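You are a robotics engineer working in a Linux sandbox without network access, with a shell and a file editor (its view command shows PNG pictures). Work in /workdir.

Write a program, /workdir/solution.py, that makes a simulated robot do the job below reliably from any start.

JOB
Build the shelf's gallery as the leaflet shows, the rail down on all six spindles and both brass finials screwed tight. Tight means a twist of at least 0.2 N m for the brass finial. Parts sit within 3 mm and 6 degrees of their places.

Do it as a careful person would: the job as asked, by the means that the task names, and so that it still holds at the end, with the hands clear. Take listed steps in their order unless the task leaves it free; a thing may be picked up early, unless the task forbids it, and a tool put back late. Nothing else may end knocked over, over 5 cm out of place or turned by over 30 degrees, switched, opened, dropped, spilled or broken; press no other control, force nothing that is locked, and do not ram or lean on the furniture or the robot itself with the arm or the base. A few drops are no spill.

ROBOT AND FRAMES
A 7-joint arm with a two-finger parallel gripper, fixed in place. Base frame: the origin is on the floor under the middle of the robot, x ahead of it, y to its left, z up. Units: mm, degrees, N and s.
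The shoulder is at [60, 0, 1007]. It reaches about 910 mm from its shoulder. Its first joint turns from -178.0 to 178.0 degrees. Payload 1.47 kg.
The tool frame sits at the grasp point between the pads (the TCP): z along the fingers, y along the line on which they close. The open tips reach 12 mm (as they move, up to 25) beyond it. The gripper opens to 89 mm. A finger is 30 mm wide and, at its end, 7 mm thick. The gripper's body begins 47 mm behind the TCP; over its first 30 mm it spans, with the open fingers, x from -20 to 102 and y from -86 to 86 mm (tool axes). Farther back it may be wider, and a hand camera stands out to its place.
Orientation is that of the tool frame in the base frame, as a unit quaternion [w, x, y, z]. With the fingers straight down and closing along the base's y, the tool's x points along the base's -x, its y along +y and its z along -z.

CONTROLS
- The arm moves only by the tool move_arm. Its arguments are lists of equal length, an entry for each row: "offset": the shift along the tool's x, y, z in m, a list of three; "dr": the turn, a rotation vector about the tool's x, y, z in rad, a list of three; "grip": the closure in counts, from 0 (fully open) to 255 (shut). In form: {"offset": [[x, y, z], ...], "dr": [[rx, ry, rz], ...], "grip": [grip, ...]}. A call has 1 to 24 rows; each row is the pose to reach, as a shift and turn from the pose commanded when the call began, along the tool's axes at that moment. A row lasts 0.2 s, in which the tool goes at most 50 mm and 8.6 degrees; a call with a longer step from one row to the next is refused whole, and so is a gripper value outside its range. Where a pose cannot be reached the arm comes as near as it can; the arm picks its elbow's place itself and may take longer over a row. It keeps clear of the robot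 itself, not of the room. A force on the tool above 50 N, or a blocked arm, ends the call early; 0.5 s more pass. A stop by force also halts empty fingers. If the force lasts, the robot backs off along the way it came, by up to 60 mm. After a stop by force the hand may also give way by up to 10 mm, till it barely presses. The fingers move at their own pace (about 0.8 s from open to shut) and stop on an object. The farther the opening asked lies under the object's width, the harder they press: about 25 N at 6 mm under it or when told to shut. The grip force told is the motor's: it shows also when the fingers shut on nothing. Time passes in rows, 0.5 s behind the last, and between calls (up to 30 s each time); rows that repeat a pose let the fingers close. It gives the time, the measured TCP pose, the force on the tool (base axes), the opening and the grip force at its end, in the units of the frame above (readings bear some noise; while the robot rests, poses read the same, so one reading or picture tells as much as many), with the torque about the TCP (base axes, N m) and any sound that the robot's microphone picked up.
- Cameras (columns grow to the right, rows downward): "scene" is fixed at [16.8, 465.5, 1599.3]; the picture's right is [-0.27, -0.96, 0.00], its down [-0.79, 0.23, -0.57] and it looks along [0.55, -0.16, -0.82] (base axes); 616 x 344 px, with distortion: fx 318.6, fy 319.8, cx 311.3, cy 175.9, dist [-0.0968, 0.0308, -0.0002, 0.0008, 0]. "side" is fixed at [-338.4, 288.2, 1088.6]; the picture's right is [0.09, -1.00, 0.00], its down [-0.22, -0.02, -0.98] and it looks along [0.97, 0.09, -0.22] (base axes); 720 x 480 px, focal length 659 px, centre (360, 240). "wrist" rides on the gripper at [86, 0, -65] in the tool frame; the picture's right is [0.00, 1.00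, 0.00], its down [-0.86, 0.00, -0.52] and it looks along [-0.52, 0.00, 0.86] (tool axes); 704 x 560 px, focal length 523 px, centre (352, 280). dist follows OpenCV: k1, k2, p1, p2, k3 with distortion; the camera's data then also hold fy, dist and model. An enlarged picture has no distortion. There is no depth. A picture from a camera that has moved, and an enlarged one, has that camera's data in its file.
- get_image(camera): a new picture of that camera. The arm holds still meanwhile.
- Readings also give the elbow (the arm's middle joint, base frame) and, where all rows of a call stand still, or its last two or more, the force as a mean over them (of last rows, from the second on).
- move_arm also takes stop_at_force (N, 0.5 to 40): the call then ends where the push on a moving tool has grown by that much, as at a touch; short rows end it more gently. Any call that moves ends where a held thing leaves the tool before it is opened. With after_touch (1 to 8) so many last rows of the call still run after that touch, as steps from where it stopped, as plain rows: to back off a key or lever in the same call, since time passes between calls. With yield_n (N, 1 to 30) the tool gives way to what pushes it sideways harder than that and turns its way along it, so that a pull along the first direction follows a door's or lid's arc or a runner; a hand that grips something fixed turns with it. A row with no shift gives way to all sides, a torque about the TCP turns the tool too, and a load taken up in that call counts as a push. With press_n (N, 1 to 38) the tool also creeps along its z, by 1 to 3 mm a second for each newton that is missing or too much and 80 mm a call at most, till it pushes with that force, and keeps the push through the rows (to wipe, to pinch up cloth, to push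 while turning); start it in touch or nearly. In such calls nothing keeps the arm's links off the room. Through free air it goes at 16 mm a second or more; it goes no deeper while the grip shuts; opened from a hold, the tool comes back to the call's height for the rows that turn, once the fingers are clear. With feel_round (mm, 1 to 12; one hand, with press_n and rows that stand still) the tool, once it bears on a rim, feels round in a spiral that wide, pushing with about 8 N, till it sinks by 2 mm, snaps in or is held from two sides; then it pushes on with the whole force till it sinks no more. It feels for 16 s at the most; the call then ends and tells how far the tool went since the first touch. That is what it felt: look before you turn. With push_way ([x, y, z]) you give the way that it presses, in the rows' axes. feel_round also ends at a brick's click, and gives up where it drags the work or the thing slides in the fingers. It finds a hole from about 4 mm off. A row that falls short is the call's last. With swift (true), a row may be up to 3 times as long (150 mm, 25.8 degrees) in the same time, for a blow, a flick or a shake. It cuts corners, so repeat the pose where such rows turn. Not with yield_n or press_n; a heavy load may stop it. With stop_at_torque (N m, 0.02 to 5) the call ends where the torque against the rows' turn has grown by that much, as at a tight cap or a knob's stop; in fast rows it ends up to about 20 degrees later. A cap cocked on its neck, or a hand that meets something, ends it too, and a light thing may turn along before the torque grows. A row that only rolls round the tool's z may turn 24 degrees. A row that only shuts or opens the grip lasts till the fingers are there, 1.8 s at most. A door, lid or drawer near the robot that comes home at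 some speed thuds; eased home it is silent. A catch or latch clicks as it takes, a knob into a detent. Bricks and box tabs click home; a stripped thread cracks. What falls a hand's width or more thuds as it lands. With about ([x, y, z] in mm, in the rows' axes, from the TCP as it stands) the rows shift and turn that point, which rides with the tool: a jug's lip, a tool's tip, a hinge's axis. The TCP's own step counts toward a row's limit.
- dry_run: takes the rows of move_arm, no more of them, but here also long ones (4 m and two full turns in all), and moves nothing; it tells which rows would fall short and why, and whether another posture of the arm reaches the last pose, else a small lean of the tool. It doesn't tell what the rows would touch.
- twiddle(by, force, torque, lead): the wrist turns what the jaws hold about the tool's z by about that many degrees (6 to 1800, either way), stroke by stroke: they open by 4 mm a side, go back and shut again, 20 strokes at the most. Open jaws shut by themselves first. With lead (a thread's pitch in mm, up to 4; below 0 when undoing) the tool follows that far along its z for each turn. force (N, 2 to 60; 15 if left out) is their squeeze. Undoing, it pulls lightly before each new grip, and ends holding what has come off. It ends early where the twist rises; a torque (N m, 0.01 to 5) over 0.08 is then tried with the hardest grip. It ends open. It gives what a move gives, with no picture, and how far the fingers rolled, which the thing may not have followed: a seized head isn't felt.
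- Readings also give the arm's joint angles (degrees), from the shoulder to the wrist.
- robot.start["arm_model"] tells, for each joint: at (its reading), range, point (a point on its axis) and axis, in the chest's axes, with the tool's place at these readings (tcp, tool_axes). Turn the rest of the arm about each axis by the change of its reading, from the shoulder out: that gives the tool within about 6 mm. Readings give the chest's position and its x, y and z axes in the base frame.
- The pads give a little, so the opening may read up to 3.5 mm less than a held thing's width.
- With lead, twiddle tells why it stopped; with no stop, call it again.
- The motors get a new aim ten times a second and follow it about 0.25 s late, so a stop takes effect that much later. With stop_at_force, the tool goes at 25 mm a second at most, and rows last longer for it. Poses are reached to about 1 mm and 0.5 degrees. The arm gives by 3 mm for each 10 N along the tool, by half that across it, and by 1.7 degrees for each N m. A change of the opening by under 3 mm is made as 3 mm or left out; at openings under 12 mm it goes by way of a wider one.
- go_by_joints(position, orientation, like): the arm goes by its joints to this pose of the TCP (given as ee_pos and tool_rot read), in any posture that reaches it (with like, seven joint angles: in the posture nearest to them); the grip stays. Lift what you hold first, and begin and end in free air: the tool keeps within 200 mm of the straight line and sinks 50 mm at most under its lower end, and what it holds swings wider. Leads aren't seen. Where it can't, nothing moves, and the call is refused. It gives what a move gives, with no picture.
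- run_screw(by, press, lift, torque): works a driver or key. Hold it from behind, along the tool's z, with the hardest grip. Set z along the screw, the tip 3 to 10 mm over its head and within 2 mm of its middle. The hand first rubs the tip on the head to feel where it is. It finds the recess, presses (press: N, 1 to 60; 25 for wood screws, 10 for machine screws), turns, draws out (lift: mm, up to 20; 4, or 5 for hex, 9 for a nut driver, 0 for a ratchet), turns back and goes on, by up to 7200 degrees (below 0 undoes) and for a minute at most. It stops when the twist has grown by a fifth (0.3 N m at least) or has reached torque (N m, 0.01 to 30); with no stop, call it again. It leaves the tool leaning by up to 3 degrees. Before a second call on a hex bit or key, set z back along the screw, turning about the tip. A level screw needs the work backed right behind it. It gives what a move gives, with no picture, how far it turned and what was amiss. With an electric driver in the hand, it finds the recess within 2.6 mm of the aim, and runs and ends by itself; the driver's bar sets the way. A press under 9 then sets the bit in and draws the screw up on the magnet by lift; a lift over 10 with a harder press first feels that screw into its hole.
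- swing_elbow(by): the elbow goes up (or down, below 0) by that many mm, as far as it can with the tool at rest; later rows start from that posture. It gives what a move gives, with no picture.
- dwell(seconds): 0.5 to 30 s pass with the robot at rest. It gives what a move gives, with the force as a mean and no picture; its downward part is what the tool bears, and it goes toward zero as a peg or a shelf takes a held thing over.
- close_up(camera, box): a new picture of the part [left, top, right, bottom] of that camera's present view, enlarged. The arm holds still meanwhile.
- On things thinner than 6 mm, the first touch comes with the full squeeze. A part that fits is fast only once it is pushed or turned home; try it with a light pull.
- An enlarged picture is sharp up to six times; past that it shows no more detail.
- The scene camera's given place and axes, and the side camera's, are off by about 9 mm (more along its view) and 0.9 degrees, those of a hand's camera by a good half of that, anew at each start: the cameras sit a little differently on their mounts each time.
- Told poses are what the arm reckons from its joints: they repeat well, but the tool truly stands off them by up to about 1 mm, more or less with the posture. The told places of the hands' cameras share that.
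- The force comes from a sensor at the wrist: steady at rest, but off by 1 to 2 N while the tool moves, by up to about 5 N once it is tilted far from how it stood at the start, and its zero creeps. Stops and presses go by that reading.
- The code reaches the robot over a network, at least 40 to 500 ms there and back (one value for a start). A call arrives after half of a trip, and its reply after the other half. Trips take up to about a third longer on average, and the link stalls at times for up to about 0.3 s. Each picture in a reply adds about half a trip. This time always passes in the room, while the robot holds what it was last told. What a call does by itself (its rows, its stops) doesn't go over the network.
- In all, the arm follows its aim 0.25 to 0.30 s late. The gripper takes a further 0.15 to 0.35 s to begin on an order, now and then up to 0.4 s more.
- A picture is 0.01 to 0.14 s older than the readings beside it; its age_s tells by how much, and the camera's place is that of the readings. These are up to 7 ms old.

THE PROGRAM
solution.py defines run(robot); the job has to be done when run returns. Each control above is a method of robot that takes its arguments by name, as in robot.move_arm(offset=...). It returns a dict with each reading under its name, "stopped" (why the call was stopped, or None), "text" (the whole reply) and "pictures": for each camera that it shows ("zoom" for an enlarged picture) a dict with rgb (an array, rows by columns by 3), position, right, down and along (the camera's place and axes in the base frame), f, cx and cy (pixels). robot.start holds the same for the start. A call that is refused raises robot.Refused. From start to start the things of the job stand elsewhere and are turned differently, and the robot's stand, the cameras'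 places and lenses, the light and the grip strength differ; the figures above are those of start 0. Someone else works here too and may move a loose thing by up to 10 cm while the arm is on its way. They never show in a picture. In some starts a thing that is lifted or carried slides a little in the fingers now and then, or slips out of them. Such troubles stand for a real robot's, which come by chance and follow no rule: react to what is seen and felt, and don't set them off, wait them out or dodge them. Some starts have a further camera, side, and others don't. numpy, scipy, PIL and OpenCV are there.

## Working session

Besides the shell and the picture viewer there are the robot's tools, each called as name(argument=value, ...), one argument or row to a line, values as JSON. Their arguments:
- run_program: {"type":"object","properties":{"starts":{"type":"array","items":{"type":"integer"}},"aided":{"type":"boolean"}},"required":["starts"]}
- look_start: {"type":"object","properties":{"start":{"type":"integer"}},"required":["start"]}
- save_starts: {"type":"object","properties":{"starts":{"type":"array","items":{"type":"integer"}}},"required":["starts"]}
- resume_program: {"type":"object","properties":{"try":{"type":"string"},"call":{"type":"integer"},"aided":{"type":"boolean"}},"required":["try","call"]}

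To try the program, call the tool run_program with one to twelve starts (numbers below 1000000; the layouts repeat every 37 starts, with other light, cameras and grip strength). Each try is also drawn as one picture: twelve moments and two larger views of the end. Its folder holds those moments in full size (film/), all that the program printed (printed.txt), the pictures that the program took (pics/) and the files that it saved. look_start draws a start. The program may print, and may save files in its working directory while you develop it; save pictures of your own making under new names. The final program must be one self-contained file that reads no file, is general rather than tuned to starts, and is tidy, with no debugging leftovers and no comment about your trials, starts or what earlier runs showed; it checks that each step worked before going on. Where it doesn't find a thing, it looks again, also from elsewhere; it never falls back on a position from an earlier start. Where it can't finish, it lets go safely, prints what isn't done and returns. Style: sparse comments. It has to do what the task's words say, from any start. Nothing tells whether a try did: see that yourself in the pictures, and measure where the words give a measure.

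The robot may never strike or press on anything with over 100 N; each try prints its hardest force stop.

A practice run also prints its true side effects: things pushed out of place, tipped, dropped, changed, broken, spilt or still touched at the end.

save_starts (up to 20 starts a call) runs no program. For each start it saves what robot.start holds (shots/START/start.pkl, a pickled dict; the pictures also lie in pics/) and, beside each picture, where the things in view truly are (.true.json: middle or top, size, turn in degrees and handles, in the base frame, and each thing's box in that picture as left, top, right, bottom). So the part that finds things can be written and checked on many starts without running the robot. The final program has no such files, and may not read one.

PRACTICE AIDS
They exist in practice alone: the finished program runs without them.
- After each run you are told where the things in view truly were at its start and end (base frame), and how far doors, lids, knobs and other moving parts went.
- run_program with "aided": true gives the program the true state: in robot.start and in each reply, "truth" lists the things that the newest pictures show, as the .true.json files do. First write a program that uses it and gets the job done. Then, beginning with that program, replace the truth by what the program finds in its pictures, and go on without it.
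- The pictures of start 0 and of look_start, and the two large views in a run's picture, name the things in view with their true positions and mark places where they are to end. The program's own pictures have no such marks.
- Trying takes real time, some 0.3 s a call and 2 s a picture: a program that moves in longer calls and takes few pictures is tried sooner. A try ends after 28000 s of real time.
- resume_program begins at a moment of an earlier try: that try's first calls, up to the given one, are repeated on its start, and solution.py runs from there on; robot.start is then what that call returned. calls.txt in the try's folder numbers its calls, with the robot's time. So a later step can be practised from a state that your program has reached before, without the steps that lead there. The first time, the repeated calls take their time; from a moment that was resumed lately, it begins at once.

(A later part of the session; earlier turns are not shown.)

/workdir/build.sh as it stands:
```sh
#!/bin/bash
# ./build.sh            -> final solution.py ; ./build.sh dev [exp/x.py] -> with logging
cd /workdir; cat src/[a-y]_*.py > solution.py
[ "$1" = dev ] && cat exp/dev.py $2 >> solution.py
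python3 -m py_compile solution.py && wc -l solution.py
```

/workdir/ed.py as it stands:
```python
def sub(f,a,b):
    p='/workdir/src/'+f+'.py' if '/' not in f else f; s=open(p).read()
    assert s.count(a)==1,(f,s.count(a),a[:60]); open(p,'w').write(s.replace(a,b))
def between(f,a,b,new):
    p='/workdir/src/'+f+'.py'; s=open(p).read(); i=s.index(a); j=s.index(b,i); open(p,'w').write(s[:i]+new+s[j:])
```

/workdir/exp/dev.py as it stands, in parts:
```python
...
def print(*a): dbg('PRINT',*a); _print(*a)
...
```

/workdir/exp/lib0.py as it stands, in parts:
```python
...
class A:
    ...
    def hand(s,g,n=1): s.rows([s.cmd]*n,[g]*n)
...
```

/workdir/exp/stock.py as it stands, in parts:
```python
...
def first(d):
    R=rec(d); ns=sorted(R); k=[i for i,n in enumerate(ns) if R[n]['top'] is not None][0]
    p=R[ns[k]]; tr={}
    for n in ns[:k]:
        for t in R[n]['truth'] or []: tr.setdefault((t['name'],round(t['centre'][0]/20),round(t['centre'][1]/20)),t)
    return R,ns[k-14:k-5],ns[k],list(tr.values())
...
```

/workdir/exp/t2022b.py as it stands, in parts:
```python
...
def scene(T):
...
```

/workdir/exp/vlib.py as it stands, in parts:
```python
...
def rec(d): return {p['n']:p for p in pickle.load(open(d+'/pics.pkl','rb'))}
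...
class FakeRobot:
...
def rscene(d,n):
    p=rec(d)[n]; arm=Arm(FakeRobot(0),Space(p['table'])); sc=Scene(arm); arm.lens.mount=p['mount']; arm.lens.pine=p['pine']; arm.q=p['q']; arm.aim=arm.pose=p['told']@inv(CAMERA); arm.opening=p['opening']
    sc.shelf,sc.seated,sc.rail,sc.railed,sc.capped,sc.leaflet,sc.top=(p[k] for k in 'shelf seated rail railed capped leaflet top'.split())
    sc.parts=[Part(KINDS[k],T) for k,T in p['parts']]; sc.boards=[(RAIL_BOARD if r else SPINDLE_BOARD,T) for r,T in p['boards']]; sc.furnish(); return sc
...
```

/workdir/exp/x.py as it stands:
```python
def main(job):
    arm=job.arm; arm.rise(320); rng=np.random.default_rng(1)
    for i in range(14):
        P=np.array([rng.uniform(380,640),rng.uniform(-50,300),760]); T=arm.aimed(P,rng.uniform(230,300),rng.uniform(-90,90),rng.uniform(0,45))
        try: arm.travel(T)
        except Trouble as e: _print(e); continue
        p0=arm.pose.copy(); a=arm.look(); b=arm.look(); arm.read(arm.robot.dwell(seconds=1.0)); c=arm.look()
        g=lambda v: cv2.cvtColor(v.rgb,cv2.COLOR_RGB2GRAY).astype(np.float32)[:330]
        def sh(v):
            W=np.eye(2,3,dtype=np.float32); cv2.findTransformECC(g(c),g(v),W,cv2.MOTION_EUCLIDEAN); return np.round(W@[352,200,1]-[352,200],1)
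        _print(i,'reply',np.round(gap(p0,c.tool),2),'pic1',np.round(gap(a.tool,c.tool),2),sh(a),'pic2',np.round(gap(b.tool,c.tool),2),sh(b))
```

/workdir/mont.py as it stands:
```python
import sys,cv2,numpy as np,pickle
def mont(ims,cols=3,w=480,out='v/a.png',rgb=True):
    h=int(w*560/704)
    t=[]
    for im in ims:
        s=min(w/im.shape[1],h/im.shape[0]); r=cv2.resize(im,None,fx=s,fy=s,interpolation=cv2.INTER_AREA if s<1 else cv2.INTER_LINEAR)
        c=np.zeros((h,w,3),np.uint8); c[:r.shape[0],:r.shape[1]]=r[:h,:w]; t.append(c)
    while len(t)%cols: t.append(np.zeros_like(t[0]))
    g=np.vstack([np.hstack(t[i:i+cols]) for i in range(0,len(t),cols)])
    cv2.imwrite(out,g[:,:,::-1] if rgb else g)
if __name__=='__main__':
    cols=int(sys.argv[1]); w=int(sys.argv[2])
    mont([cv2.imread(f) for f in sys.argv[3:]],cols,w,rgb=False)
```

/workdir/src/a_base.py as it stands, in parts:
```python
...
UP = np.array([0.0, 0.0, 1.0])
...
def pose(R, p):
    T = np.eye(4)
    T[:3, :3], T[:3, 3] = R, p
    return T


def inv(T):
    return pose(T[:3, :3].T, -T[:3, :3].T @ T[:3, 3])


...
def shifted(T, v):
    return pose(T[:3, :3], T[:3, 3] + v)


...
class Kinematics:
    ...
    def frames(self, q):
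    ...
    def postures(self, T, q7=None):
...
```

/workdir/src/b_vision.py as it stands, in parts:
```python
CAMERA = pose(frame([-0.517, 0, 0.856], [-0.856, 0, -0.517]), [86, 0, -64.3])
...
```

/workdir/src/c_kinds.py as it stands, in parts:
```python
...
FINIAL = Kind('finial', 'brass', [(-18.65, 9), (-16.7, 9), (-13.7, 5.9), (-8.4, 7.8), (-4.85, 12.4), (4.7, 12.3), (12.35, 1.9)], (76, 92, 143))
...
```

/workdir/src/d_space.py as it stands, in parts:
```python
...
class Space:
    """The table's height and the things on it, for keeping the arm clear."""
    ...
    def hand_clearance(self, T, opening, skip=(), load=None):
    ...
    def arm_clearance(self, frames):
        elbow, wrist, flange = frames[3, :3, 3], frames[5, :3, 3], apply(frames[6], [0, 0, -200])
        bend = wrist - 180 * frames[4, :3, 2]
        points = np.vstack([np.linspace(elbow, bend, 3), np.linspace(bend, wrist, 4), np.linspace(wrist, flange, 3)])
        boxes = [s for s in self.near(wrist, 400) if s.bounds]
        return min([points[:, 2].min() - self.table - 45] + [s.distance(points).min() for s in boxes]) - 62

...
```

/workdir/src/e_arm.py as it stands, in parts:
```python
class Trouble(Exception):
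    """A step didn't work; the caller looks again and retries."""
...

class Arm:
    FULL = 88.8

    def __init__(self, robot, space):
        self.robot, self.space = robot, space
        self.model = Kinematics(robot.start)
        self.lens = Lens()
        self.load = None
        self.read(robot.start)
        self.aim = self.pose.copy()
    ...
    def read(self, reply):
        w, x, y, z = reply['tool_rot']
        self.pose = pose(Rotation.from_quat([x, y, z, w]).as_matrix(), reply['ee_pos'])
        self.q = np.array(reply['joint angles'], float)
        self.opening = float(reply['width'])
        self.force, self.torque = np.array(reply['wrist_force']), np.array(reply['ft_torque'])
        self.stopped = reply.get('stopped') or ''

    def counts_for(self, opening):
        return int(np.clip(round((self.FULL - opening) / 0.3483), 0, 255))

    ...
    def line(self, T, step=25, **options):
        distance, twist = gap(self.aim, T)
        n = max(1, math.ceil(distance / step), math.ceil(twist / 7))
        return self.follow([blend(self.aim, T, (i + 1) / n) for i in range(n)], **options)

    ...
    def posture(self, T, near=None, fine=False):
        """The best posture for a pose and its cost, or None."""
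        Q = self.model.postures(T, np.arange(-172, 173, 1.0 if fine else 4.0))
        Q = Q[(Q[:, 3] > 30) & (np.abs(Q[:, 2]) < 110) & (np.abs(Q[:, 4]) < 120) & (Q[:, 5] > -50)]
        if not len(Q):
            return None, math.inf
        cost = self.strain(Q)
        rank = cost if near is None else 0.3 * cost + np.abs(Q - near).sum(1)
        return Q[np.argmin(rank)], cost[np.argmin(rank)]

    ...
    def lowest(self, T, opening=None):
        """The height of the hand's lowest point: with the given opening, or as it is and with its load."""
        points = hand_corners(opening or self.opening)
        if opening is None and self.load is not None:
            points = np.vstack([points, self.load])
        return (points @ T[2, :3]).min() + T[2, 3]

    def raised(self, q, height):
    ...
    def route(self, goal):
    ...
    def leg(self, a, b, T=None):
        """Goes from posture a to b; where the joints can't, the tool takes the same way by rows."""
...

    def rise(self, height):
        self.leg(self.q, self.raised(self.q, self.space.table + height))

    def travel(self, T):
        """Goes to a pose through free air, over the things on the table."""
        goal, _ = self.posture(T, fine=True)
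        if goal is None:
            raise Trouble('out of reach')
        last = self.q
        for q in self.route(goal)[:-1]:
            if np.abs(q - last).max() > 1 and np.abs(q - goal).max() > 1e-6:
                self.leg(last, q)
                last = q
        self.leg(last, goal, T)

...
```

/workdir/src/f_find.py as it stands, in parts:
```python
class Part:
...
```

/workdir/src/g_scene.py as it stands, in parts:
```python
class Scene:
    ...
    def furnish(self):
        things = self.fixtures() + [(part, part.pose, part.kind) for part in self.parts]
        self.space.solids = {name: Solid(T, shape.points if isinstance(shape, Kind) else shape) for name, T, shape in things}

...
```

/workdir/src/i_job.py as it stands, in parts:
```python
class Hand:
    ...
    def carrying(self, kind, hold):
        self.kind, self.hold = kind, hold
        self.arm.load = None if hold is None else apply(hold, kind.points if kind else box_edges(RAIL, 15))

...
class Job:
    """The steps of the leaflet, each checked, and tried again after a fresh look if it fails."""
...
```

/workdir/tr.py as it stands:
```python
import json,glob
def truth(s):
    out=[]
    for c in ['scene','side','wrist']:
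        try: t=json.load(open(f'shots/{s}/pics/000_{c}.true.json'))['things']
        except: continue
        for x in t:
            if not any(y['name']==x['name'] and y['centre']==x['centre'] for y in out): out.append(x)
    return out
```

```bash
cd /workdir && cat > exp/t064.py <<'E'
exec(open('exp/vlib.py').read())
d='runs/064_start2022'
R=rec(d)
sc=rscene(d,459); arm=sc.arm
print('q459',R[459]['q'],'q467',R[467]['q'])
T=R[459]['told']@inv(CAMERA); print(T)
T=T.copy(); T[:3,3]=[392.2,382.3,882.5]
q,_=arm.posture(T,R[459]['q'],True); print('q464',q)
arm.q=q; arm.aim=arm.pose=T; arm.opening=31.6
goal=R[467]['q']
print('clear at start',sc.space.hand_clearance(T,31.6),sc.space.arm_clearance(arm.model.frames(q)[0]))
way=arm.route(goal)
last=q
for w in way:
    print(w, arm.model.frames(w)[0,-1][:3,3])
    for F in arm.model.frames(np.linspace(last,w,12)):
        print('    ',F[-1][:3,3],F[-1][:3,2],'%.1f %.1f'%(sc.space.hand_clearance(F[-1],31.6),sc.space.arm_clearance(F)))
    last=w
E
python3 exp/t064.py
```

```text
q459 [ -4.9  65.4  67.6  88.1 146.6 -51.1 -61.3] q467 [  2.6 -22.    0.8 126.3   0.1  50.7   0.9]
[[  0.42  -0.87  -0.26 391.82]
 [ -0.73  -0.5    0.46 379.41]
 [ -0.53  -0.    -0.85 801.35]
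 [  0.     0.     0.     1.  ]]
q464 [ -4.19  15.02  44.48 123.22  30.78  44.8   77.  ]
clear at start 30.0 177.0524149757963
[ -4.19  15.02  44.48 123.22  30.78  44.8   77.  ] [392.2 382.3 882.5]
     [392.2 382.3 882.5] [-0.26  0.46 -0.85] 30.0 177.1
     [392.2 382.3 882.5] [-0.26  0.46 -0.85] 30.0 177.1
     [392.2 382.3 882.5] [-0.26  0.46 -0.85] 30.0 177.1
     [392.2 382.3 882.5] [-0.26  0.46 -0.85] 30.0 177.1
     [392.2 382.3 882.5] [-0.26  0.46 -0.85] 30.0 177.1
     [392.2 382.3 882.5] [-0.26  0.46 -0.85] 30.0 177.1
     [392.2 382.3 882.5] [-0.26  0.46 -0.85] 30.0 177.1
     [392.2 382.3 882.5] [-0.26  0.46 -0.85] 30.0 177.1
     [392.2 382.3 882.5] [-0.26  0.46 -0.85] 30.0 177.1
     [392.2 382.3 882.5] [-0.26  0.46 -0.85] 30.0 177.1
     [392.2 382.3 882.5] [-0.26  0.46 -0.85] 30.0 177.1
     [392.2 382.3 882.5] [-0.26  0.46 -0.85] 30.0 177.1
[  2.6 -22.    0.8 126.3   0.1  50.7   0.9] [ 522.29   27.62 1096.98]
     [392.2 382.3 882.5] [-0.26  0.46 -0.85] 30.0 177.1
     [417.25 353.98 889.79] [-0.19  0.42 -0.89] 30.0 193.5
     [440.65 324.49 900.87] [-0.12  0.38 -0.92] 30.0 212.7
     [461.94 293.99 915.4 ] [-0.05  0.34 -0.94] 30.0 234.5
     [480.74 262.6  932.96] [ 0.02  0.3  -0.95] 30.0 258.6
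     [496.71 230.44 953.09] [ 0.09  0.26 -0.96] 30.0 284.8
     [509.55 197.63 975.26] [ 0.15  0.22 -0.96] 30.0 312.8
     [519.08 164.28 998.94] [ 0.22  0.17 -0.96] 30.0 342.3
     [ 525.13  130.49 1023.54] [ 0.27  0.13 -0.95] 30.0 367.1
     [ 527.67   96.38 1048.47] [ 0.33  0.09 -0.94] 30.0 389.5
     [ 526.69   62.05 1073.14] [ 0.38  0.06 -0.92] 302.9 411.1
     [ 522.29   27.62 1096.98] [ 0.42  0.02 -0.91] 328.0 431.3
[  2.6 -22.    0.8 126.3   0.1  50.7   0.9] [ 522.29   27.62 1096.98]
     [ 522.29   27.62 1096.98] [ 0.42  0.02 -0.91] 328.0 431.3
     [ 522.29   27.62 1096.98] [ 0.42  0.02 -0.91] 328.0 431.3
     [ 522.29   27.62 1096.98] [ 0.42  0.02 -0.91] 328.0 431.3
     [ 522.29   27.62 1096.98] [ 0.42  0.02 -0.91] 328.0 431.3
     [ 522.29   27.62 1096.98] [ 0.42  0.02 -0.91] 328.0 431.3
     [ 522.29   27.62 1096.98] [ 0.42  0.02 -0.91] 328.0 431.3
     [ 522.29   27.62 1096.98] [ 0.42  0.02 -0.91] 328.0 431.3
     [ 522.29   27.62 1096.98] [ 0.42  0.02 -0.91] 328.0 431.3
     [ 522.29   27.62 1096.98] [ 0.42  0.02 -0.91] 328.0 431.3
     [ 522.29   27.62 1096.98] [ 0.42  0.02 -0.91] 328.0 431.3
     [ 522.29   27.62 1096.98] [ 0.42  0.02 -0.91] 328.0 431.3
     [ 522.29   27.62 1096.98] [ 0.42  0.02 -0.91] 328.0 431.3
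```

```bash
cd /workdir && cat > exp/t064.py <<'E'
exec(open('exp/vlib.py').read())
d='runs/064_start2022'
R=rec(d)
sc=rscene(d,459); arm=sc.arm
T=R[459]['told']@inv(CAMERA)
T=T.copy(); T[:3,3]=[392.2,382.3,882.5]
Q=arm.model.postures(T,np.arange(-172,173,1.0)); q=Q[np.argmin(np.abs(Q-R[459]['q']).sum(1))]; print('q464',q)
arm.q=q; arm.aim=arm.pose=T; arm.opening=31.6
goal=R[467]['q']
print('clear at start',sc.space.hand_clearance(T,31.6),sc.space.arm_clearance(arm.model.frames(q)[0]))
way=arm.route(goal)
last=q
for w in way:
    print(w, arm.model.frames(w)[0,-1][:3,3])
    if np.abs(w-last).max()>1:
      for F in arm.model.frames(np.linspace(last,w,16)):
        print('    ',F[-1][:3,3],F[-1][:3,2],'%.1f %.1f'%(sc.space.hand_clearance(F[-1],31.6),sc.space.arm_clearance(F)), 'elbow',F[3,:3,3],'wrist',F[5,:3,3])
    last=w
E
python3 exp/t064.py; grep -n "class Kinematics" -A70 src/*.py | cut -d- -f3- | cut -c1-200
```

```text
q464 [ -4.85  58.37  70.97  84.35 152.68 -58.29 -61.  ]
clear at start 30.0 177.05241497689735
[ -3.89  10.23  43.29 121.08  32.5   50.86  78.  ] [392.2  382.3  919.15]
     [392.2 382.3 882.5] [-0.26  0.46 -0.85] 30.0 177.1 elbow [ 321.64   27.48 1145.96] wrist [ 499.11  328.53 1111.55]
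     [432.41 385.28 869.07] [-0.08  0.47 -0.88] 16.1 169.4 elbow [ 314.3    27.81 1158.91] wrist [ 488.06  329.82 1115.27]
     [473.05 388.83 866.56] [ 0.09  0.48 -0.87] 10.0 163.4 elbow [ 306.3    28.12 1171.5 ] wrist [ 477.6   329.99 1118.15]
     [510.62 394.27 874.01] [ 0.24  0.51 -0.83] 6.2 159.8 elbow [ 297.67   28.42 1183.7 ] wrist [ 467.76  329.04 1120.36]
     [542.09 402.39 889.41] [ 0.35  0.55 -0.76] 30.0 159.1 elbow [ 288.41   28.7  1195.47] wrist [ 458.54  326.99 1122.04]
     [565.1  413.32 909.97] [ 0.42  0.6  -0.68] 30.0 161.3 elbow [ 278.54   28.96 1206.79] wrist [ 449.94  323.86 1123.33]
     [578.19 426.56 932.51] [ 0.45  0.66 -0.6 ] 30.0 166.3 elbow [ 268.09   29.19 1217.62] wrist [ 441.93  319.7  1124.35]
     [580.87 440.94 953.85] [ 0.44  0.72 -0.54] 30.0 173.2 elbow [ 257.08   29.4  1227.93] wrist [ 434.48  314.52 1125.23]
     [573.62 454.82 971.18] [ 0.39  0.78 -0.49] 30.0 181.3 elbow [ 245.52   29.58 1237.7 ] wrist [ 427.52  308.38 1126.08]
     [557.66 466.21 982.37] [ 0.31  0.82 -0.48] 30.0 189.4 elbow [ 233.45   29.72 1246.89] wrist [ 420.98  301.32 1126.98]
     [534.86 472.99 986.19] [ 0.21  0.84 -0.5 ] 30.0 196.8 elbow [ 220.89   29.83 1255.48] wrist [ 414.79  293.39 1128.02]
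     [507.39 473.15 982.45] [ 0.1   0.83 -0.55] 30.0 202.6 elbow [ 207.86   29.9  1263.44] wrist [ 408.86  284.66 1129.25]
     [477.5  465.01 971.92] [-0.    0.79 -0.61] 30.0 206.6 elbow [ 194.41   29.93 1270.74] wrist [ 403.1   275.19 1130.72]
     [447.28 447.39 956.25] [-0.1   0.71 -0.69] 30.0 208.9 elbow [ 180.55   29.91 1277.36] wrist [ 397.42  265.03 1132.44]
     [418.44 419.76 937.76] [-0.19  0.6  -0.77] 30.0 210.1 elbow [ 166.32   29.85 1283.27] wrist [ 391.72  254.26 1134.44]
     [392.2  382.3  919.15] [-0.26  0.46 -0.85] 30.0 211.1 elbow [ 151.76   29.74 1288.46] wrist [ 385.91  242.95 1136.69]
[  2.6 -22.    0.8 126.3   0.1  50.7   0.9] [ 522.29   27.62 1096.98]
     [392.2  382.3  919.15] [-0.26  0.46 -0.85] 30.0 211.1 elbow [ 151.76   29.74 1288.46] wrist [ 385.91  242.95 1136.69]
     [410.1  361.63 922.76] [-0.21  0.43 -0.88] 30.0 221.8 elbow [ 142.53   29.04 1291.38] wrist [ 389.9   230.38 1144.46]
     [427.14 340.29 928.23] [-0.16  0.41 -0.9 ] 30.0 233.9 elbow [ 133.12   28.13 1294.04] wrist [ 393.14  217.37 1153.  ]
     [443.17 318.34 935.44] [-0.1   0.38 -0.92] 30.0 247.1 elbow [ 123.54   27.01 1296.42] wrist [ 395.57  203.94 1162.23]
     [458.06 295.84 944.25] [-0.05  0.35 -0.94] 30.0 261.5 elbow [ 113.78   25.68 1298.51] wrist [ 397.13  190.12 1172.06]
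     [471.69 272.85 954.51] [ 0.    0.32 -0.95] 30.0 276.9 elbow [ 103.88   24.14 1300.3 ] wrist [ 397.76  175.93 1182.38]
     [483.93 249.43 966.05] [ 0.05  0.29 -0.96] 30.0 293.4 elbow [  93.82   22.4  1301.77] wrist [ 397.44  161.38 1193.1 ]
     [494.71 225.62 978.7 ] [ 0.1   0.26 -0.96] 30.0 310.7 elbow [  83.62   20.45 1302.91] wrist [ 396.13  146.51 1204.1 ]
     [503.94 201.49 992.27] [ 0.15  0.23 -0.96] 30.0 328.7 elbow [  73.3    18.3  1303.69] wrist [ 393.8   131.33 1215.28]
     [ 511.55  177.08 1006.58] [ 0.2   0.2  -0.96] 30.0 347.5 elbow [  62.87   15.95 1304.12] wrist [ 390.45  115.87 1226.51]
     [ 517.52  152.45 1021.43] [ 0.24  0.17 -0.96] 30.0 365.8 elbow [  52.34   13.4  1304.16] wrist [ 386.06  100.14 1237.69]
     [ 521.8   127.64 1036.63] [ 0.28  0.14 -0.95] 30.0 379.7 elbow [  41.73   10.66 1303.82] wrist [ 380.66   84.16 1248.7 ]
     [ 524.41  102.7  1051.98] [ 0.32  0.11 -0.94] 30.0 393.3 elbow [  31.06    7.73 1303.06] wrist [ 374.25   67.97 1259.42]
     [ 525.33   77.69 1067.28] [ 0.36  0.08 -0.93] 296.4 406.6 elbow [  20.34    4.62 1301.89] wrist [ 366.86   51.57 1269.73]
     [ 524.61   52.64 1082.34] [ 0.39  0.05 -0.92] 312.3 419.2 elbow [   9.59    1.32 1300.28] wrist [ 358.52   35.   1279.54]
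     [ 522.29   27.62 1096.98] [ 0.42  0.02 -0.91] 328.0 431.3 elbow [  -1.16   -2.14 1298.23] wrist [ 349.28   18.27 1288.72]
[  2.6 -22.    0.8 126.3   0.1  50.7   0.9] [ 522.29   27.62 1096.98]
src/a_base.py:93:class Kinematics:
    """Closed-form kinematics of the arm; the last joint's angle spans its redundancy."""
    LINKS = [(0, 0, 0), (0, -90, 0), (0, 90, 293), (52.5, 90, 0), (77.5, 90, 342.5), (0, 90, 0), (76, -90, 247)]

    def __init__(self, start):
        model = start['arm_model']
        self.shoulder = np.array(start['chest position']) + model['point'][0]
        self.low, self.high = np.array(model['range'], float).T

    def frames(self, q):
        q = np.radians(np.atleast_2d(q) * [1, 1, 1, -1, 1, 1, 1] + [0, 0, 0, 180, 0, 0, 0])
        T = np.tile(pose(np.eye(3), self.shoulder), (len(q), 1, 1))
        out = []
        for i, (a, alpha, d) in enumerate(self.LINKS):
            c, s = np.cos(q[:, i]), np.sin(q[:, i])
            ca, sa = math.cos(math.radians(alpha)), math.sin(math.radians(alpha))
            M = np.zeros((len(q), 4, 4))
            M[:, 0, 0], M[:, 0, 1], M[:, 0, 3] = c, -s, a
            M[:, 1, 0], M[:, 1, 1], M[:, 1, 2], M[:, 1, 3] = s * ca, c * ca, -sa, -sa * d
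            M[:, 2, 0], M[:, 2, 1], M[:, 2, 2], M[:, 2, 3] = s * sa, c * sa, ca, ca * d
            M[:, 3, 3] = 1
            T = T @ M
            out.append(T)
        return np.stack(out, 1)

    def postures(self, T, q7=None):
        q7 = np.radians(np.arange(-170, 171, 5.0) if q7 is None else q7)
        R, z7 = T[:3, :3], T[:3, 2]
        x6 = np.outer(np.cos(q7), R[:, 0]) - np.outer(np.sin(q7), R[:, 1])
        z6 = np.cross(x6, z7)
        W = T[:3, 3] - 247 * z7 - 76 * x6 - self.shoulder
        L = np.linalg.norm(W, axis=1)
        l1, l2 = math.hypot(293, 52.5), math.hypot(342.5, 77.5)
        b1, b2 = math.atan2(52.5, 293), math.atan2(77.5, 342.5)
        ok = (L < l1 + l2 - 0.5) & (L > 200)
        q7, x6, z6, W, L = q7[ok], x6[ok], z6[ok], W[ok], L[ok]
        w = W / L[:, None]
        at_wrist = np.arccos((L * L + l2 * l2 - l1 * l1) / (2 * L * l2))
        at_shoulder = np.arccos((L * L + l1 * l1 - l2 * l2) / (2 * L * l1))
        q4 = math.pi - at_wrist - at_shoulder - b1 - b2
        e1 = unit(z6 - np.sum(z6 * w, 1)[:, None] * w)
        e2 = np.cross(w, e1)
        g = at_wrist + b2
        c = np.sum(z6 * w, 1) / np.tan(g) / (np.sum(z6 * e1, 1) + 1e-12)
        out = []
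        for sign in (1, -1):
            n = c[:, None] * e1 + sign * np.sqrt(np.clip(1 - c * c, 0, 1))[:, None] * e2
            z5 = np.cos(g)[:, None] * w - np.sin(g)[:, None] * n
            h = (at_shoulder + b1)[:, None]
            z3, x3 = np.cos(h) * w + np.sin(h) * n, np.sin(h) * w - np.cos(h) * n
            x4 = np.cos(q4)[:, None] * x3 + np.sin(q4)[:, None] * z3
            x5 = np.cross(z5, z6)
            q5 = np.arctan2(np.sum(np.cross(x4, x5) * z5, 1), np.sum(x4 * x5, 1))
            q6 = np.arctan2(np.sum(np.cross(x5, x6) * z6, 1), np.sum(x5 * x6, 1))
            for flip in (1, -1):
                q2 = flip * np.arccos(np.clip(z3[:, 2], -1, 1))
                q1 = np.arctan2(flip * z3[:, 1], flip * z3[:, 0])
                z2 = np.column_stack([-np.sin(q1), np.cos(q1), 0 * q1])
                x2 = np.cross(z2, z3)
                q3 = np.arctan2(np.sum(np.cross(x2, x3) * z3, 1), np.sum(x2 * x3, 1))
                out.append(np.degrees(np.column_stack([q1, q2, q3, math.pi - q4, q5, q6, q7]))[np.abs(c) <= 1])
        q = np.vstack(out)
        return q[np.all((q > self.low + 3) & (q < self.high - 3), 1)]
```

```bash
cd /workdir && PYTHONPATH=. python3 - <<'E'
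from ed import *
sub('e_arm','''    def rise(self, height):
        self.leg(self.q, self.raised(self.q, self.space.table + height))
''','''    def make_room(self):
        """Rows may end in an odd posture; the joints sweep the hand round to leave it, so it goes straight up first."""
        usual, _ = self.posture(self.aim, self.q, True)
        lift = self.space.table + 220 - self.lowest(self.aim)
        if lift > 10 and (usual is None or np.abs(usual - self.q).max() > 50):
            self.line(shifted(self.aim, lift * UP), 5, stop_at_force=8)

    def rise(self, height):
        self.make_room()
        self.leg(self.q, self.raised(self.q, self.space.table + height))
''')
sub('e_arm','''            raise Trouble('out of reach')
        last = self.q
''','''            raise Trouble('out of reach')
        self.make_room()
        last = self.q
''')
E
cat > exp/odd.py <<'E'
exec(open('exp/vlib.py').read())
# how often do recorded postures count as odd?
import glob
arm=Arm(FakeRobot(0),Space(740)); n=0; odd=[]
for d in sorted(glob.glob('runs/06[0-4]_*')):
    try: R=rec(d)
    except Exception: continue
    for k,p in R.items():
        T=p['told']@inv(CAMERA); u,_=arm.posture(T,p['q'],True); n+=1
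        far=999 if u is None else np.abs(u-p['q']).max()
        if far>15: odd.append((d,k,round(far),p['q']))
print(n); [print(o) for o in odd]
E
python3 exp/odd.py
```

```text
1572
('runs/060_start1024', 21, 26, array([ 41.3,  -0.7, -19.5, 112.8,  -0.4,  32.9,   0.4]))
('runs/060_start1024', 23, 19, array([ 27.7,  -0.9, -28.9, 112.8,  -0.4,  33. ,   0.3]))
('runs/060_start1025', 15, 26, array([ 64. ,  -0.7,  -2.1, 112.8,  -0.3,  33.2,   0.2]))
('runs/060_start1025', 17, 18, array([ 50.6,  -0.8, -11.9, 112.7,   0.2,  33.3,  -0.3]))
('runs/060_start1025', 19, 17, array([ 37.3,  -0.7, -21.3, 112.7,  -0.5,  33. ,   0.3]))
('runs/060_start1026', 15, 23, array([ 78. ,  -0.6,   6.1, 112.5,  -0.4,  33.3,   0.5]))
('runs/060_start1026', 21, 22, array([ 50.7,  -0.6, -12.7, 112.7,   0.4,  33. ,  -0.4]))
('runs/060_start1026', 160, 15, array([ 34.9,   0.9,   0.5, 134.9,   2.1,  32. ,  -7.6]))
('runs/060_start1027', 18, 21, array([ 71.4,  -0.6,  -0.3, 112.6,  -0.1,  33.2,   0.2]))
('runs/060_start1027', 244, 30, array([ 59.9,  -0.2, -16.9, 140.8,  -0.3,  38.9,  92.2]))
('runs/060_start1028', 17, 19, array([ 50.8,  -0.8, -13.7, 112.7,   0.3,  33.2,  -0.4]))
('runs/060_start1028', 164, 19, array([ 43.5,  -1.1,   2.9, 112.1,   0.4,  34.2,  -0.3]))
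('runs/060_start1029', 14, 23, array([ 88.8,  -0.7,   8.4, 112.8,   0.4,  33.1,  -0.5]))
('runs/060_start1029', 16, 22, array([ 74.4,  -0.7,  -0.3, 112.7,   0.1,  33.2,  -0.4]))
('runs/060_start1029', 255, 20, array([ 28. ,  -1.2,  11.2, 124.6,  -1.8,  61.4, -17.5]))
('runs/060_start1029', 337, 21, array([ 28.5,  -0.8,   4.7, 112.9,  -0.2,  33. ,   0.7]))
('runs/060_start1029', 403, 16, array([ 62.4,  -1. ,  29.5, 112.9,   0. ,  33.2,   0.4]))
('runs/060_start1029', 407, 15, array([ 37.5,  -1. ,   8.6, 113.2,  -0.1,  32.9,   0.5]))
('runs/060_start1030', 73, 17, array([ 44.2,   0.6,  42.9, 111.3,  -0.5,  33.2,   0.1]))
('runs/060_start1031', 129, 37, array([ 48.4,   0.6,  -2.6, 131.1,   0.1,  48.9,  -0.6]))
('runs/060_start1031', 151, 42, array([ 52.8,   0.6,  -0.1, 131. ,   0. ,  48.3, -23.5]))
('runs/060_start1031', 259, 86, array([ 88.1,   0.1,  -2.1, 110. ,   0.4,  35.4,  -0.9]))
('runs/060_start1031', 266, 30, array([ 45.6,   0.1, -28.7, 110.4,   1. ,  34.5,  -1.3]))
('runs/060_start1031', 268, 31, array([ 31.6,  -0.2, -37.5, 110.5,   0.5,  34.7,  -0.9]))
('runs/060_start1032', 13, 22, array([ 71.6,  -0.6,   7.8, 112.5,   0.4,  33.4,  -0.3]))
('runs/060_start1033', 16, 26, array([ 71.5,  -0.7,  -0.3, 112.7,   0.5,  33.1,  -0.7]))
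('runs/060_start1033', 22, 19, array([ 30.9,  -0.7, -28.3, 112.6,  -0.4,  33.2,   0.4]))
('runs/060_start1034', 13, 21, array([ 77.7,  -0.7,   8.1, 112.8,   0.8,  33. ,  -0.8]))
('runs/060_start1034', 16, 28, array([ 63.8,  -0.6,  -1. , 112.6,   0.4,  33.1,  -0.7]))
('runs/060_start1034', 18, 31, array([ 50.5,  -0.5, -10.7, 112.5,  -0.2,  33.2,   0.1]))
('runs/060_start1034', 22, 16, array([ 23.9,  -0.9, -29.6, 112.9,  -0.6,  33. ,   0.3]))
('runs/060_start1035', 15, 30, array([ 81.9,  -0.7,   8.4, 112.6,   0.4,  33.5,  -0.4]))
('runs/060_start1035', 17, 20, array([ 67.8,  -0.7,  -0.6, 112.7,   0.3,  33.2,  -0.4]))
('runs/060_start1035', 19, 22, array([ 54.4,  -0.7, -10.1, 112.8,   0.1,  33. ,  -0.4]))
('runs/060_start1035', 21, 16, array([ 41. ,  -0.5, -19.6, 112.4,   0. ,  33.3,  -0.2]))
('runs/060_start1035', 116, 21, array([ 87.5,  -1.1,  -2.3, 114. ,   0.2,  32.3,  -0.3]))
('runs/064_start2022', 406, 24, array([ 47.5,  -0.4,  35. , 112. ,  -1.2,  33.5,   1.9]))
('runs/064_start2022', 408, 38, array([ 35.5,  -0.4,  23.7, 112. ,  -0.2,  33.4,   0.5]))
('runs/064_start2022', 410, 34, array([ 23.8,  -0.3,  12.6, 112. ,  -0.7,  33.5,   1.4]))
('runs/064_start2022', 412, 42, array([ 12. ,  -0.3,   1.5, 112. ,  -0.7,  33.5,   1.4]))
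('runs/064_start2022', 459, 137, array([ -4.9,  65.4,  67.6,  88.1, 146.6, -51.1, -61.3]))
('runs/064_start2022', 477, 20, array([ 36.6,  -0.3,  27.7, 112. ,  -0.6,  33.4,   1.3]))
('runs/064_start2022', 479, 27, array([ 24.9,  -0.3,  16.6, 112. ,  -0.7,  33.4,   1.4]))
('runs/064_start2022', 481, 35, array([ 13.2,  -0.4,   5.3, 112.3,  -1. ,  32.9,   1.5]))
('runs/064_start2022', 483, 15, array([  1.3,  -0.4,  -6. , 112. ,  -0.2,  33.5,   0.8]))
('runs/064_start2022', 496, 22, array([ 19. ,  -0.3,  12.4, 111.9,  -0.3,  33.6,   0.9]))
('runs/064_start2022', 498, 25, array([  7.3,  -0.6,   1.1, 112.5,  -0.6,  32.8,   1.3]))
```

```bash
cd /workdir && PYTHONPATH=. python3 - <<'E'
from ed import *
sub('e_arm','''        usual, _ = self.posture(self.aim, self.q, True)
        lift = self.space.table + 220 - self.lowest(self.aim)
        if lift > 10 and (usual is None or np.abs(usual - self.q).max() > 50):
''','''        lift = self.space.table + 220 - self.lowest(self.aim)
        if lift > 10 and not usual(self.q, 4):
''')
sub('e_arm','''        Q = Q[(Q[:, 3] > 30) & (np.abs(Q[:, 2]) < 110) & (np.abs(Q[:, 4]) < 120) & (Q[:, 5] > -50)]
''','''        Q = Q[usual(Q.T)]
''')
sub('e_arm','''class Arm:
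    FULL''','''def usual(q, spare=0):
    """Whether the elbow is bent and up, and the wrist is not turned over."""
    return (q[3] > 30 - spare) & (np.abs(q[2]) < 110 + spare) & (np.abs(q[4]) < 120 + spare) & (q[5] > -50 - spare)


class Arm:
    FULL''')
E
cat resume.py; cat exp/none.py; python3 resume.py x2022 357 exp/none.py 356
```

```text
# python3 resume.py RUN LOOK_N exp/x.py : dev build whose main() starts from the scene recorded at that look
import sys,pickle,base64,subprocess,re
d,n,x=sys.argv[1],int(sys.argv[2]),sys.argv[3]
p={p['n']:p for p in pickle.load(open(f'runs/{d}/pics.pkl','rb'))}[n]; p.pop('truth')
st=pickle.load(open('shots/0/start.pkl','rb')); p['model']={k:st[k] for k in ('arm_model','chest position')}
open('/tmp/res.py','w').write(f'''
import base64 as _b
_P=_pk.loads(_b.b64decode({base64.b64encode(pickle.dumps(p))!r})); _N[0]={sys.argv[4] if len(sys.argv)>4 else n}
_oldinit=Job.__init__
def _init(self,robot):
    robot.start=dict(_P['model'],**robot.start); _oldinit(self,robot); p=_P; sc=self.scene; K={{k.name:k for k in (WHITE,GREEN,POST,FINIAL)}}
    self.arm.lens.mount,self.arm.lens.pine,self.space.table=p['mount'],p['pine'],p['table']
    sc.shelf,sc.seated,sc.rail,sc.railed,sc.capped,sc.leaflet,sc.top=(p[k] for k in 'shelf seated rail railed capped leaflet top'.split())
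    sc.parts=[Part(K[k],T) for k,T in p['parts']]; sc.boards=[(RAIL_BOARD if r else SPINDLE_BOARD,T) for r,T in p['boards']]; sc.furnish()
    self.rail_ready=p.get('ready',True); self.tight=p.get('tight',set())
    if p['hold'] is not None:
        self.hand.carrying(K.get(p['kind']),p['hold']); self.hand.width=p.get('width') or 2*self.hand.kind.radius; self.hand.girth=min(self.hand.width,24); self.arm.counts=255
Job.__init__=_init
'''+open(x).read())
subprocess.run(['./build.sh','dev','/tmp/res.py'])

2361 solution.py
```

```bash
cd /workdir && cat > exp/x064.py <<'E'
_oi=Job.__init__
def _i2(self,robot):
    _oi(self,robot)
    self.scene.parts.append(Part(FINIAL, pose(np.eye(3),[386,391,758.5])))
    self.hand.carrying(None,None); self.arm.counts=self.arm.counts_for(self.arm.opening); self.scene.furnish()
Job.__init__=_i2
E
python3 resume.py 064_start2022 459 exp/x064.py 463
```

```text
2366 solution.py
```

resume_program(
  try="064_start2022",
  call=463,
  aided=true,
)

```text
start 2022: the program ran to its end; ended at 1329 s after 29 calls; force stops 0; side effects: none; picture: runs/065_start2022/film.png
truly, at the start (base frame, mm): pine shelf board middle [567.0, 372.0, 791.0], turned -45.0 degrees; white gallery spindle middle [268.0, 559.0, 787.0], turned -45.0 degrees; green gallery spindle middle [318.0, 509.0, 787.0], turned -45.0 degrees; white gallery spindle middle [311.0, 601.0, 787.0], turned -45.0 degrees; gallery post middle [190.0, 565.0, 768.0], turned 142.0 degrees; white gallery spindle middle [664.0, 52.0, 787.0], turned -45.0 degrees; green gallery spindle middle [714.0, 3.0, 787.0], turned -45.0 degrees; white gallery spindle middle [706.0, 95.0, 787.0], turned -45.0 degrees; gallery post middle [806.0, 111.0, 777.0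], turned -63.0 degrees; gallery rail middle [485.0, 254.0, 763.0], turned 139.0 degrees; brass finial middle [341.0, 623.0, 761.0], turned -152.0 degrees; brass finial middle [888.0, 86.0, 752.0], turned 159.0 degrees; spindle board middle [332.0, 573.0, 749.0], turned -45.0 degrees
truly, at the end (base frame, mm): pine shelf board middle [563.0, 368.0, 791.0], turned -45.0 degrees; white gallery spindle middle [521.0, 362.0, 790.0], turned -75.0 degrees; green gallery spindle middle [484.0, 398.0, 790.0], turned -60.0 degrees; white gallery spindle middle [447.0, 435.0, 790.0], turned -31.0 degrees; gallery post middle [411.0, 473.0, 790.0], turned 127.0 degrees; white gallery spindle middle [630.0, 251.0, 790.0], turned -30.0 degrees; green gallery spindle middle [593.0, 287.0, 790.0], turned -14.0 degrees; white gallery spindle middle [557.0, 324.0, 790.0], turned -30.0 degrees; gallery post middle [666.0, 213.0, 790.0], turned -47.0 degrees; gallery rail middle [539.0, 343.0, 825.0], turned 135.0 degrees; brass finial middle [410.0, 473.0, 847.0], turned 173.0 degrees; brass finial middle [666.0, 214.0, 847.0], turned -73.0 degrees; rail board middle [514.0, 222.0, 748.0], turned -32.0 degrees; baluster board middle [728.0, 66.0, 749.0], turned -45.0 degrees; shelf leaflet middle [771.0, 578.0, 873.0], turned -55.0 degrees
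the gallery is built
```

```bash
cd /workdir && W=175 ./lg 065_start2022 | head -50; ls runs | tail -3
```

```text
> cap_next
#464 24 {'sf': 8} p [391.2 382.6 944. ] F [ 0.5  0.  -0.5] w 31.6 
#465 9 {'sf': 8} p [391.7 382.  989.3] F [ 0.7  0.3 -0.2] w 31.6 
< inspect finial@[388.5 387.6 758.8]/0 share 0.79 d [0.06 0.02 0.05] r [-0.62  0.38  0.  ] [467, 469] 11s
< grasp (24.83 G(psi0 lean0 x0 z16 open38.8 w25))  
#470 2  p [410.6 406.6 883.2] F [ 0.5  0.3 -0.4] w 38.4 
hover fit share 0.95 d [-0.34  0.26 -0.26] r [-1.72  1.68  0.  ] [472]
#473 1  p [387.9 387.8 830. ] F [ 0.2  0.2 -0.2] w 38.4 
#474 17 {'sf': 4.0} p [388.1 387.9 774.8] F [ 0.4  0.5 -0.5] w 38.4 
#475 2  p [387.9 387.8 774.8] F [-0.2  0.3 -0.4] w 24.8 
#476 6  p [387.9 387.7 800.9] F [ 0.3  0.  -1.1] w 24.8 
route [25, 99, 124, 124] turn 46
< measure_hold False share 0.85 d [ 0.81 -0.19 -0.65] r 1.5 v479 
< track_shelf 0.74 share 0.75 d [ 4.76 -0.45 -0.13] r [0.   0.   0.17] [479] 
#480 1  p [670.6 215.8 897.9] F [ 0.   0.  -0.9] w 24.8 
#481 12 {'sf': 3} p [670.5 216.1 876.1] F [ 0.3  0.5 -0.9] w 24.4 stopped in row 10: TOUCH
#482 10 {'press_n': 6, 'push_way': [0.029489202772726812, -0.0012893150138905216, 0.9995642673568433], 'yield_n': 1} p [670.7 216.3 874.2] F [-0.2  0.4  5.1] w 24.4
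#483 18 {'sf': 2.5} p [670.6 216.2 874.2] F [0.2 0.3 0.2] w 24.4 stopped in row 4: TOUCH
> screw 7
#484 twiddle  {'by': 1080, 'force': 15, 'torque': 0.3, 'lead': 1} p [667.9 213.9 871.4] F [ 0.4  0.3 -0.6] w 37.6  mean force: [0.44, 0.25, -0.71] ft_torque: [-0.04, 0.07,
#485 twiddle  {'by': 1080, 'force': 15, 'torque': 0.3, 'lead': 1} p [667.1 213.4 868.6] F [ 0.2  0.1 -0.6] w 37.6  mean force: [0.39, -0.12, -0.59] ft_torque: [-0.01, 0.04
#486 twiddle  {'by': 1080, 'force': 15, 'torque': 0.3, 'lead': 1} p [667.4 213.6 867.8] F [ 0.2  0.2 -0.6] w 37.6 the twist at the wrist rose to the torque asked for mean 
#487 4  p [667.3 213.1 922.6] F [ 0.3  0.2 -0.5] w 37.6 
< track_shelf 0.84 share 0.83 d [ 5.06 -0.12 -0.19] r [ 0.    0.   -0.32] [489, 491] 
standing finial -2.21 share 0.77 d [-0.21 -0.06 -2.21] r [-0.59 -0.31  0.  ] [489, 491]
> put_away
PRINT the gallery is built
END calls 492 pics 6 real 297 cpu 5
064_start2022
065_start2022
x2022
```

```bash
cd /workdir && ./build.sh && cp solution.py exp/final_v3.py && grep -n "open(\|pickle\|truth\|dbg" solution.py; python3 -m pyflakes solution.py 2>/dev/null; diff exp/final_v2.py exp/final_v3.py
```

```text
2252 solution.py
618a619,623
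> def usual(q, spare=0):
>     """Whether the elbow is bent and up, and the wrist is not turned over."""
>     return (q[3] > 30 - spare) & (np.abs(q[2]) < 110 + spare) & (np.abs(q[4]) < 120 + spare) & (q[5] > -50 - spare)
> 
> 
720c725
<         Q = Q[(Q[:, 3] > 30) & (np.abs(Q[:, 2]) < 110) & (np.abs(Q[:, 4]) < 120) & (Q[:, 5] > -50)]
---
>         Q = Q[usual(Q.T)]
810a816,821
>     def make_room(self):
>         """Rows may end in an odd posture; the joints sweep the hand round to leave it, so it goes straight up first."""
>         lift = self.space.table + 220 - self.lowest(self.aim)
>         if lift > 10 and not usual(self.q, 4):
>             self.line(shifted(self.aim, lift * UP), 5, stop_at_force=8)
> 
811a823
>         self.make_room()
818a831
>         self.make_room()
1552c1565
< PITCHES = [0] + [sign * deg for deg in (12, 22, 30, 36, 42, 48, 54, 60, 66, 76, 90, 105, 120, 143, 165) for sign in (1, -1)]
---
> PITCHES = [0] + [sign * deg for deg in (12, 22, 30, 36, 42, 48, 54, 60, 66, 76, 90, 105, 120, 131, 143, 154, 165, 176) for sign in (1, -1)]
1764a1778,1786
>     def lying_spots(self, part):
>         """Places for a lying part; the best leave room for a hand that leans over it from the robot's side."""
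>         rated = []
>         for cost, P in self.spots(part.centre, [part], on_shelf=part.kind is not FINIAL, count=10):
>             tools = [downward(P + 33 * UP, bearing(P - self.arm.model.shoulder) + swing, 40) for swing in (0, 35, -35)]
>             rated.append((cost + 40 * sum(self.passage(T, [40], [part])[1] is None for T in tools), P))
>         rated.sort(key=lambda r: r[0])
>         return [(cost - rated[0][0], P) for cost, P in rated[:2]]
> 
2008c2030,2031
<             lying = [(cost, resting(kind, tilt, P)) for cost, P in spots[:2] for tilt in (76, -76, 104, -104) + (90, -90) * kind.reversible]
---
>             lying = [(cost + 100 * (tilt > 104), resting(kind, sign * tilt, P))
>                      for cost, P in self.planner.lying_spots(part) for tilt in (76, 104, kind.tilts[-1]) for sign in (1, -1)]
```

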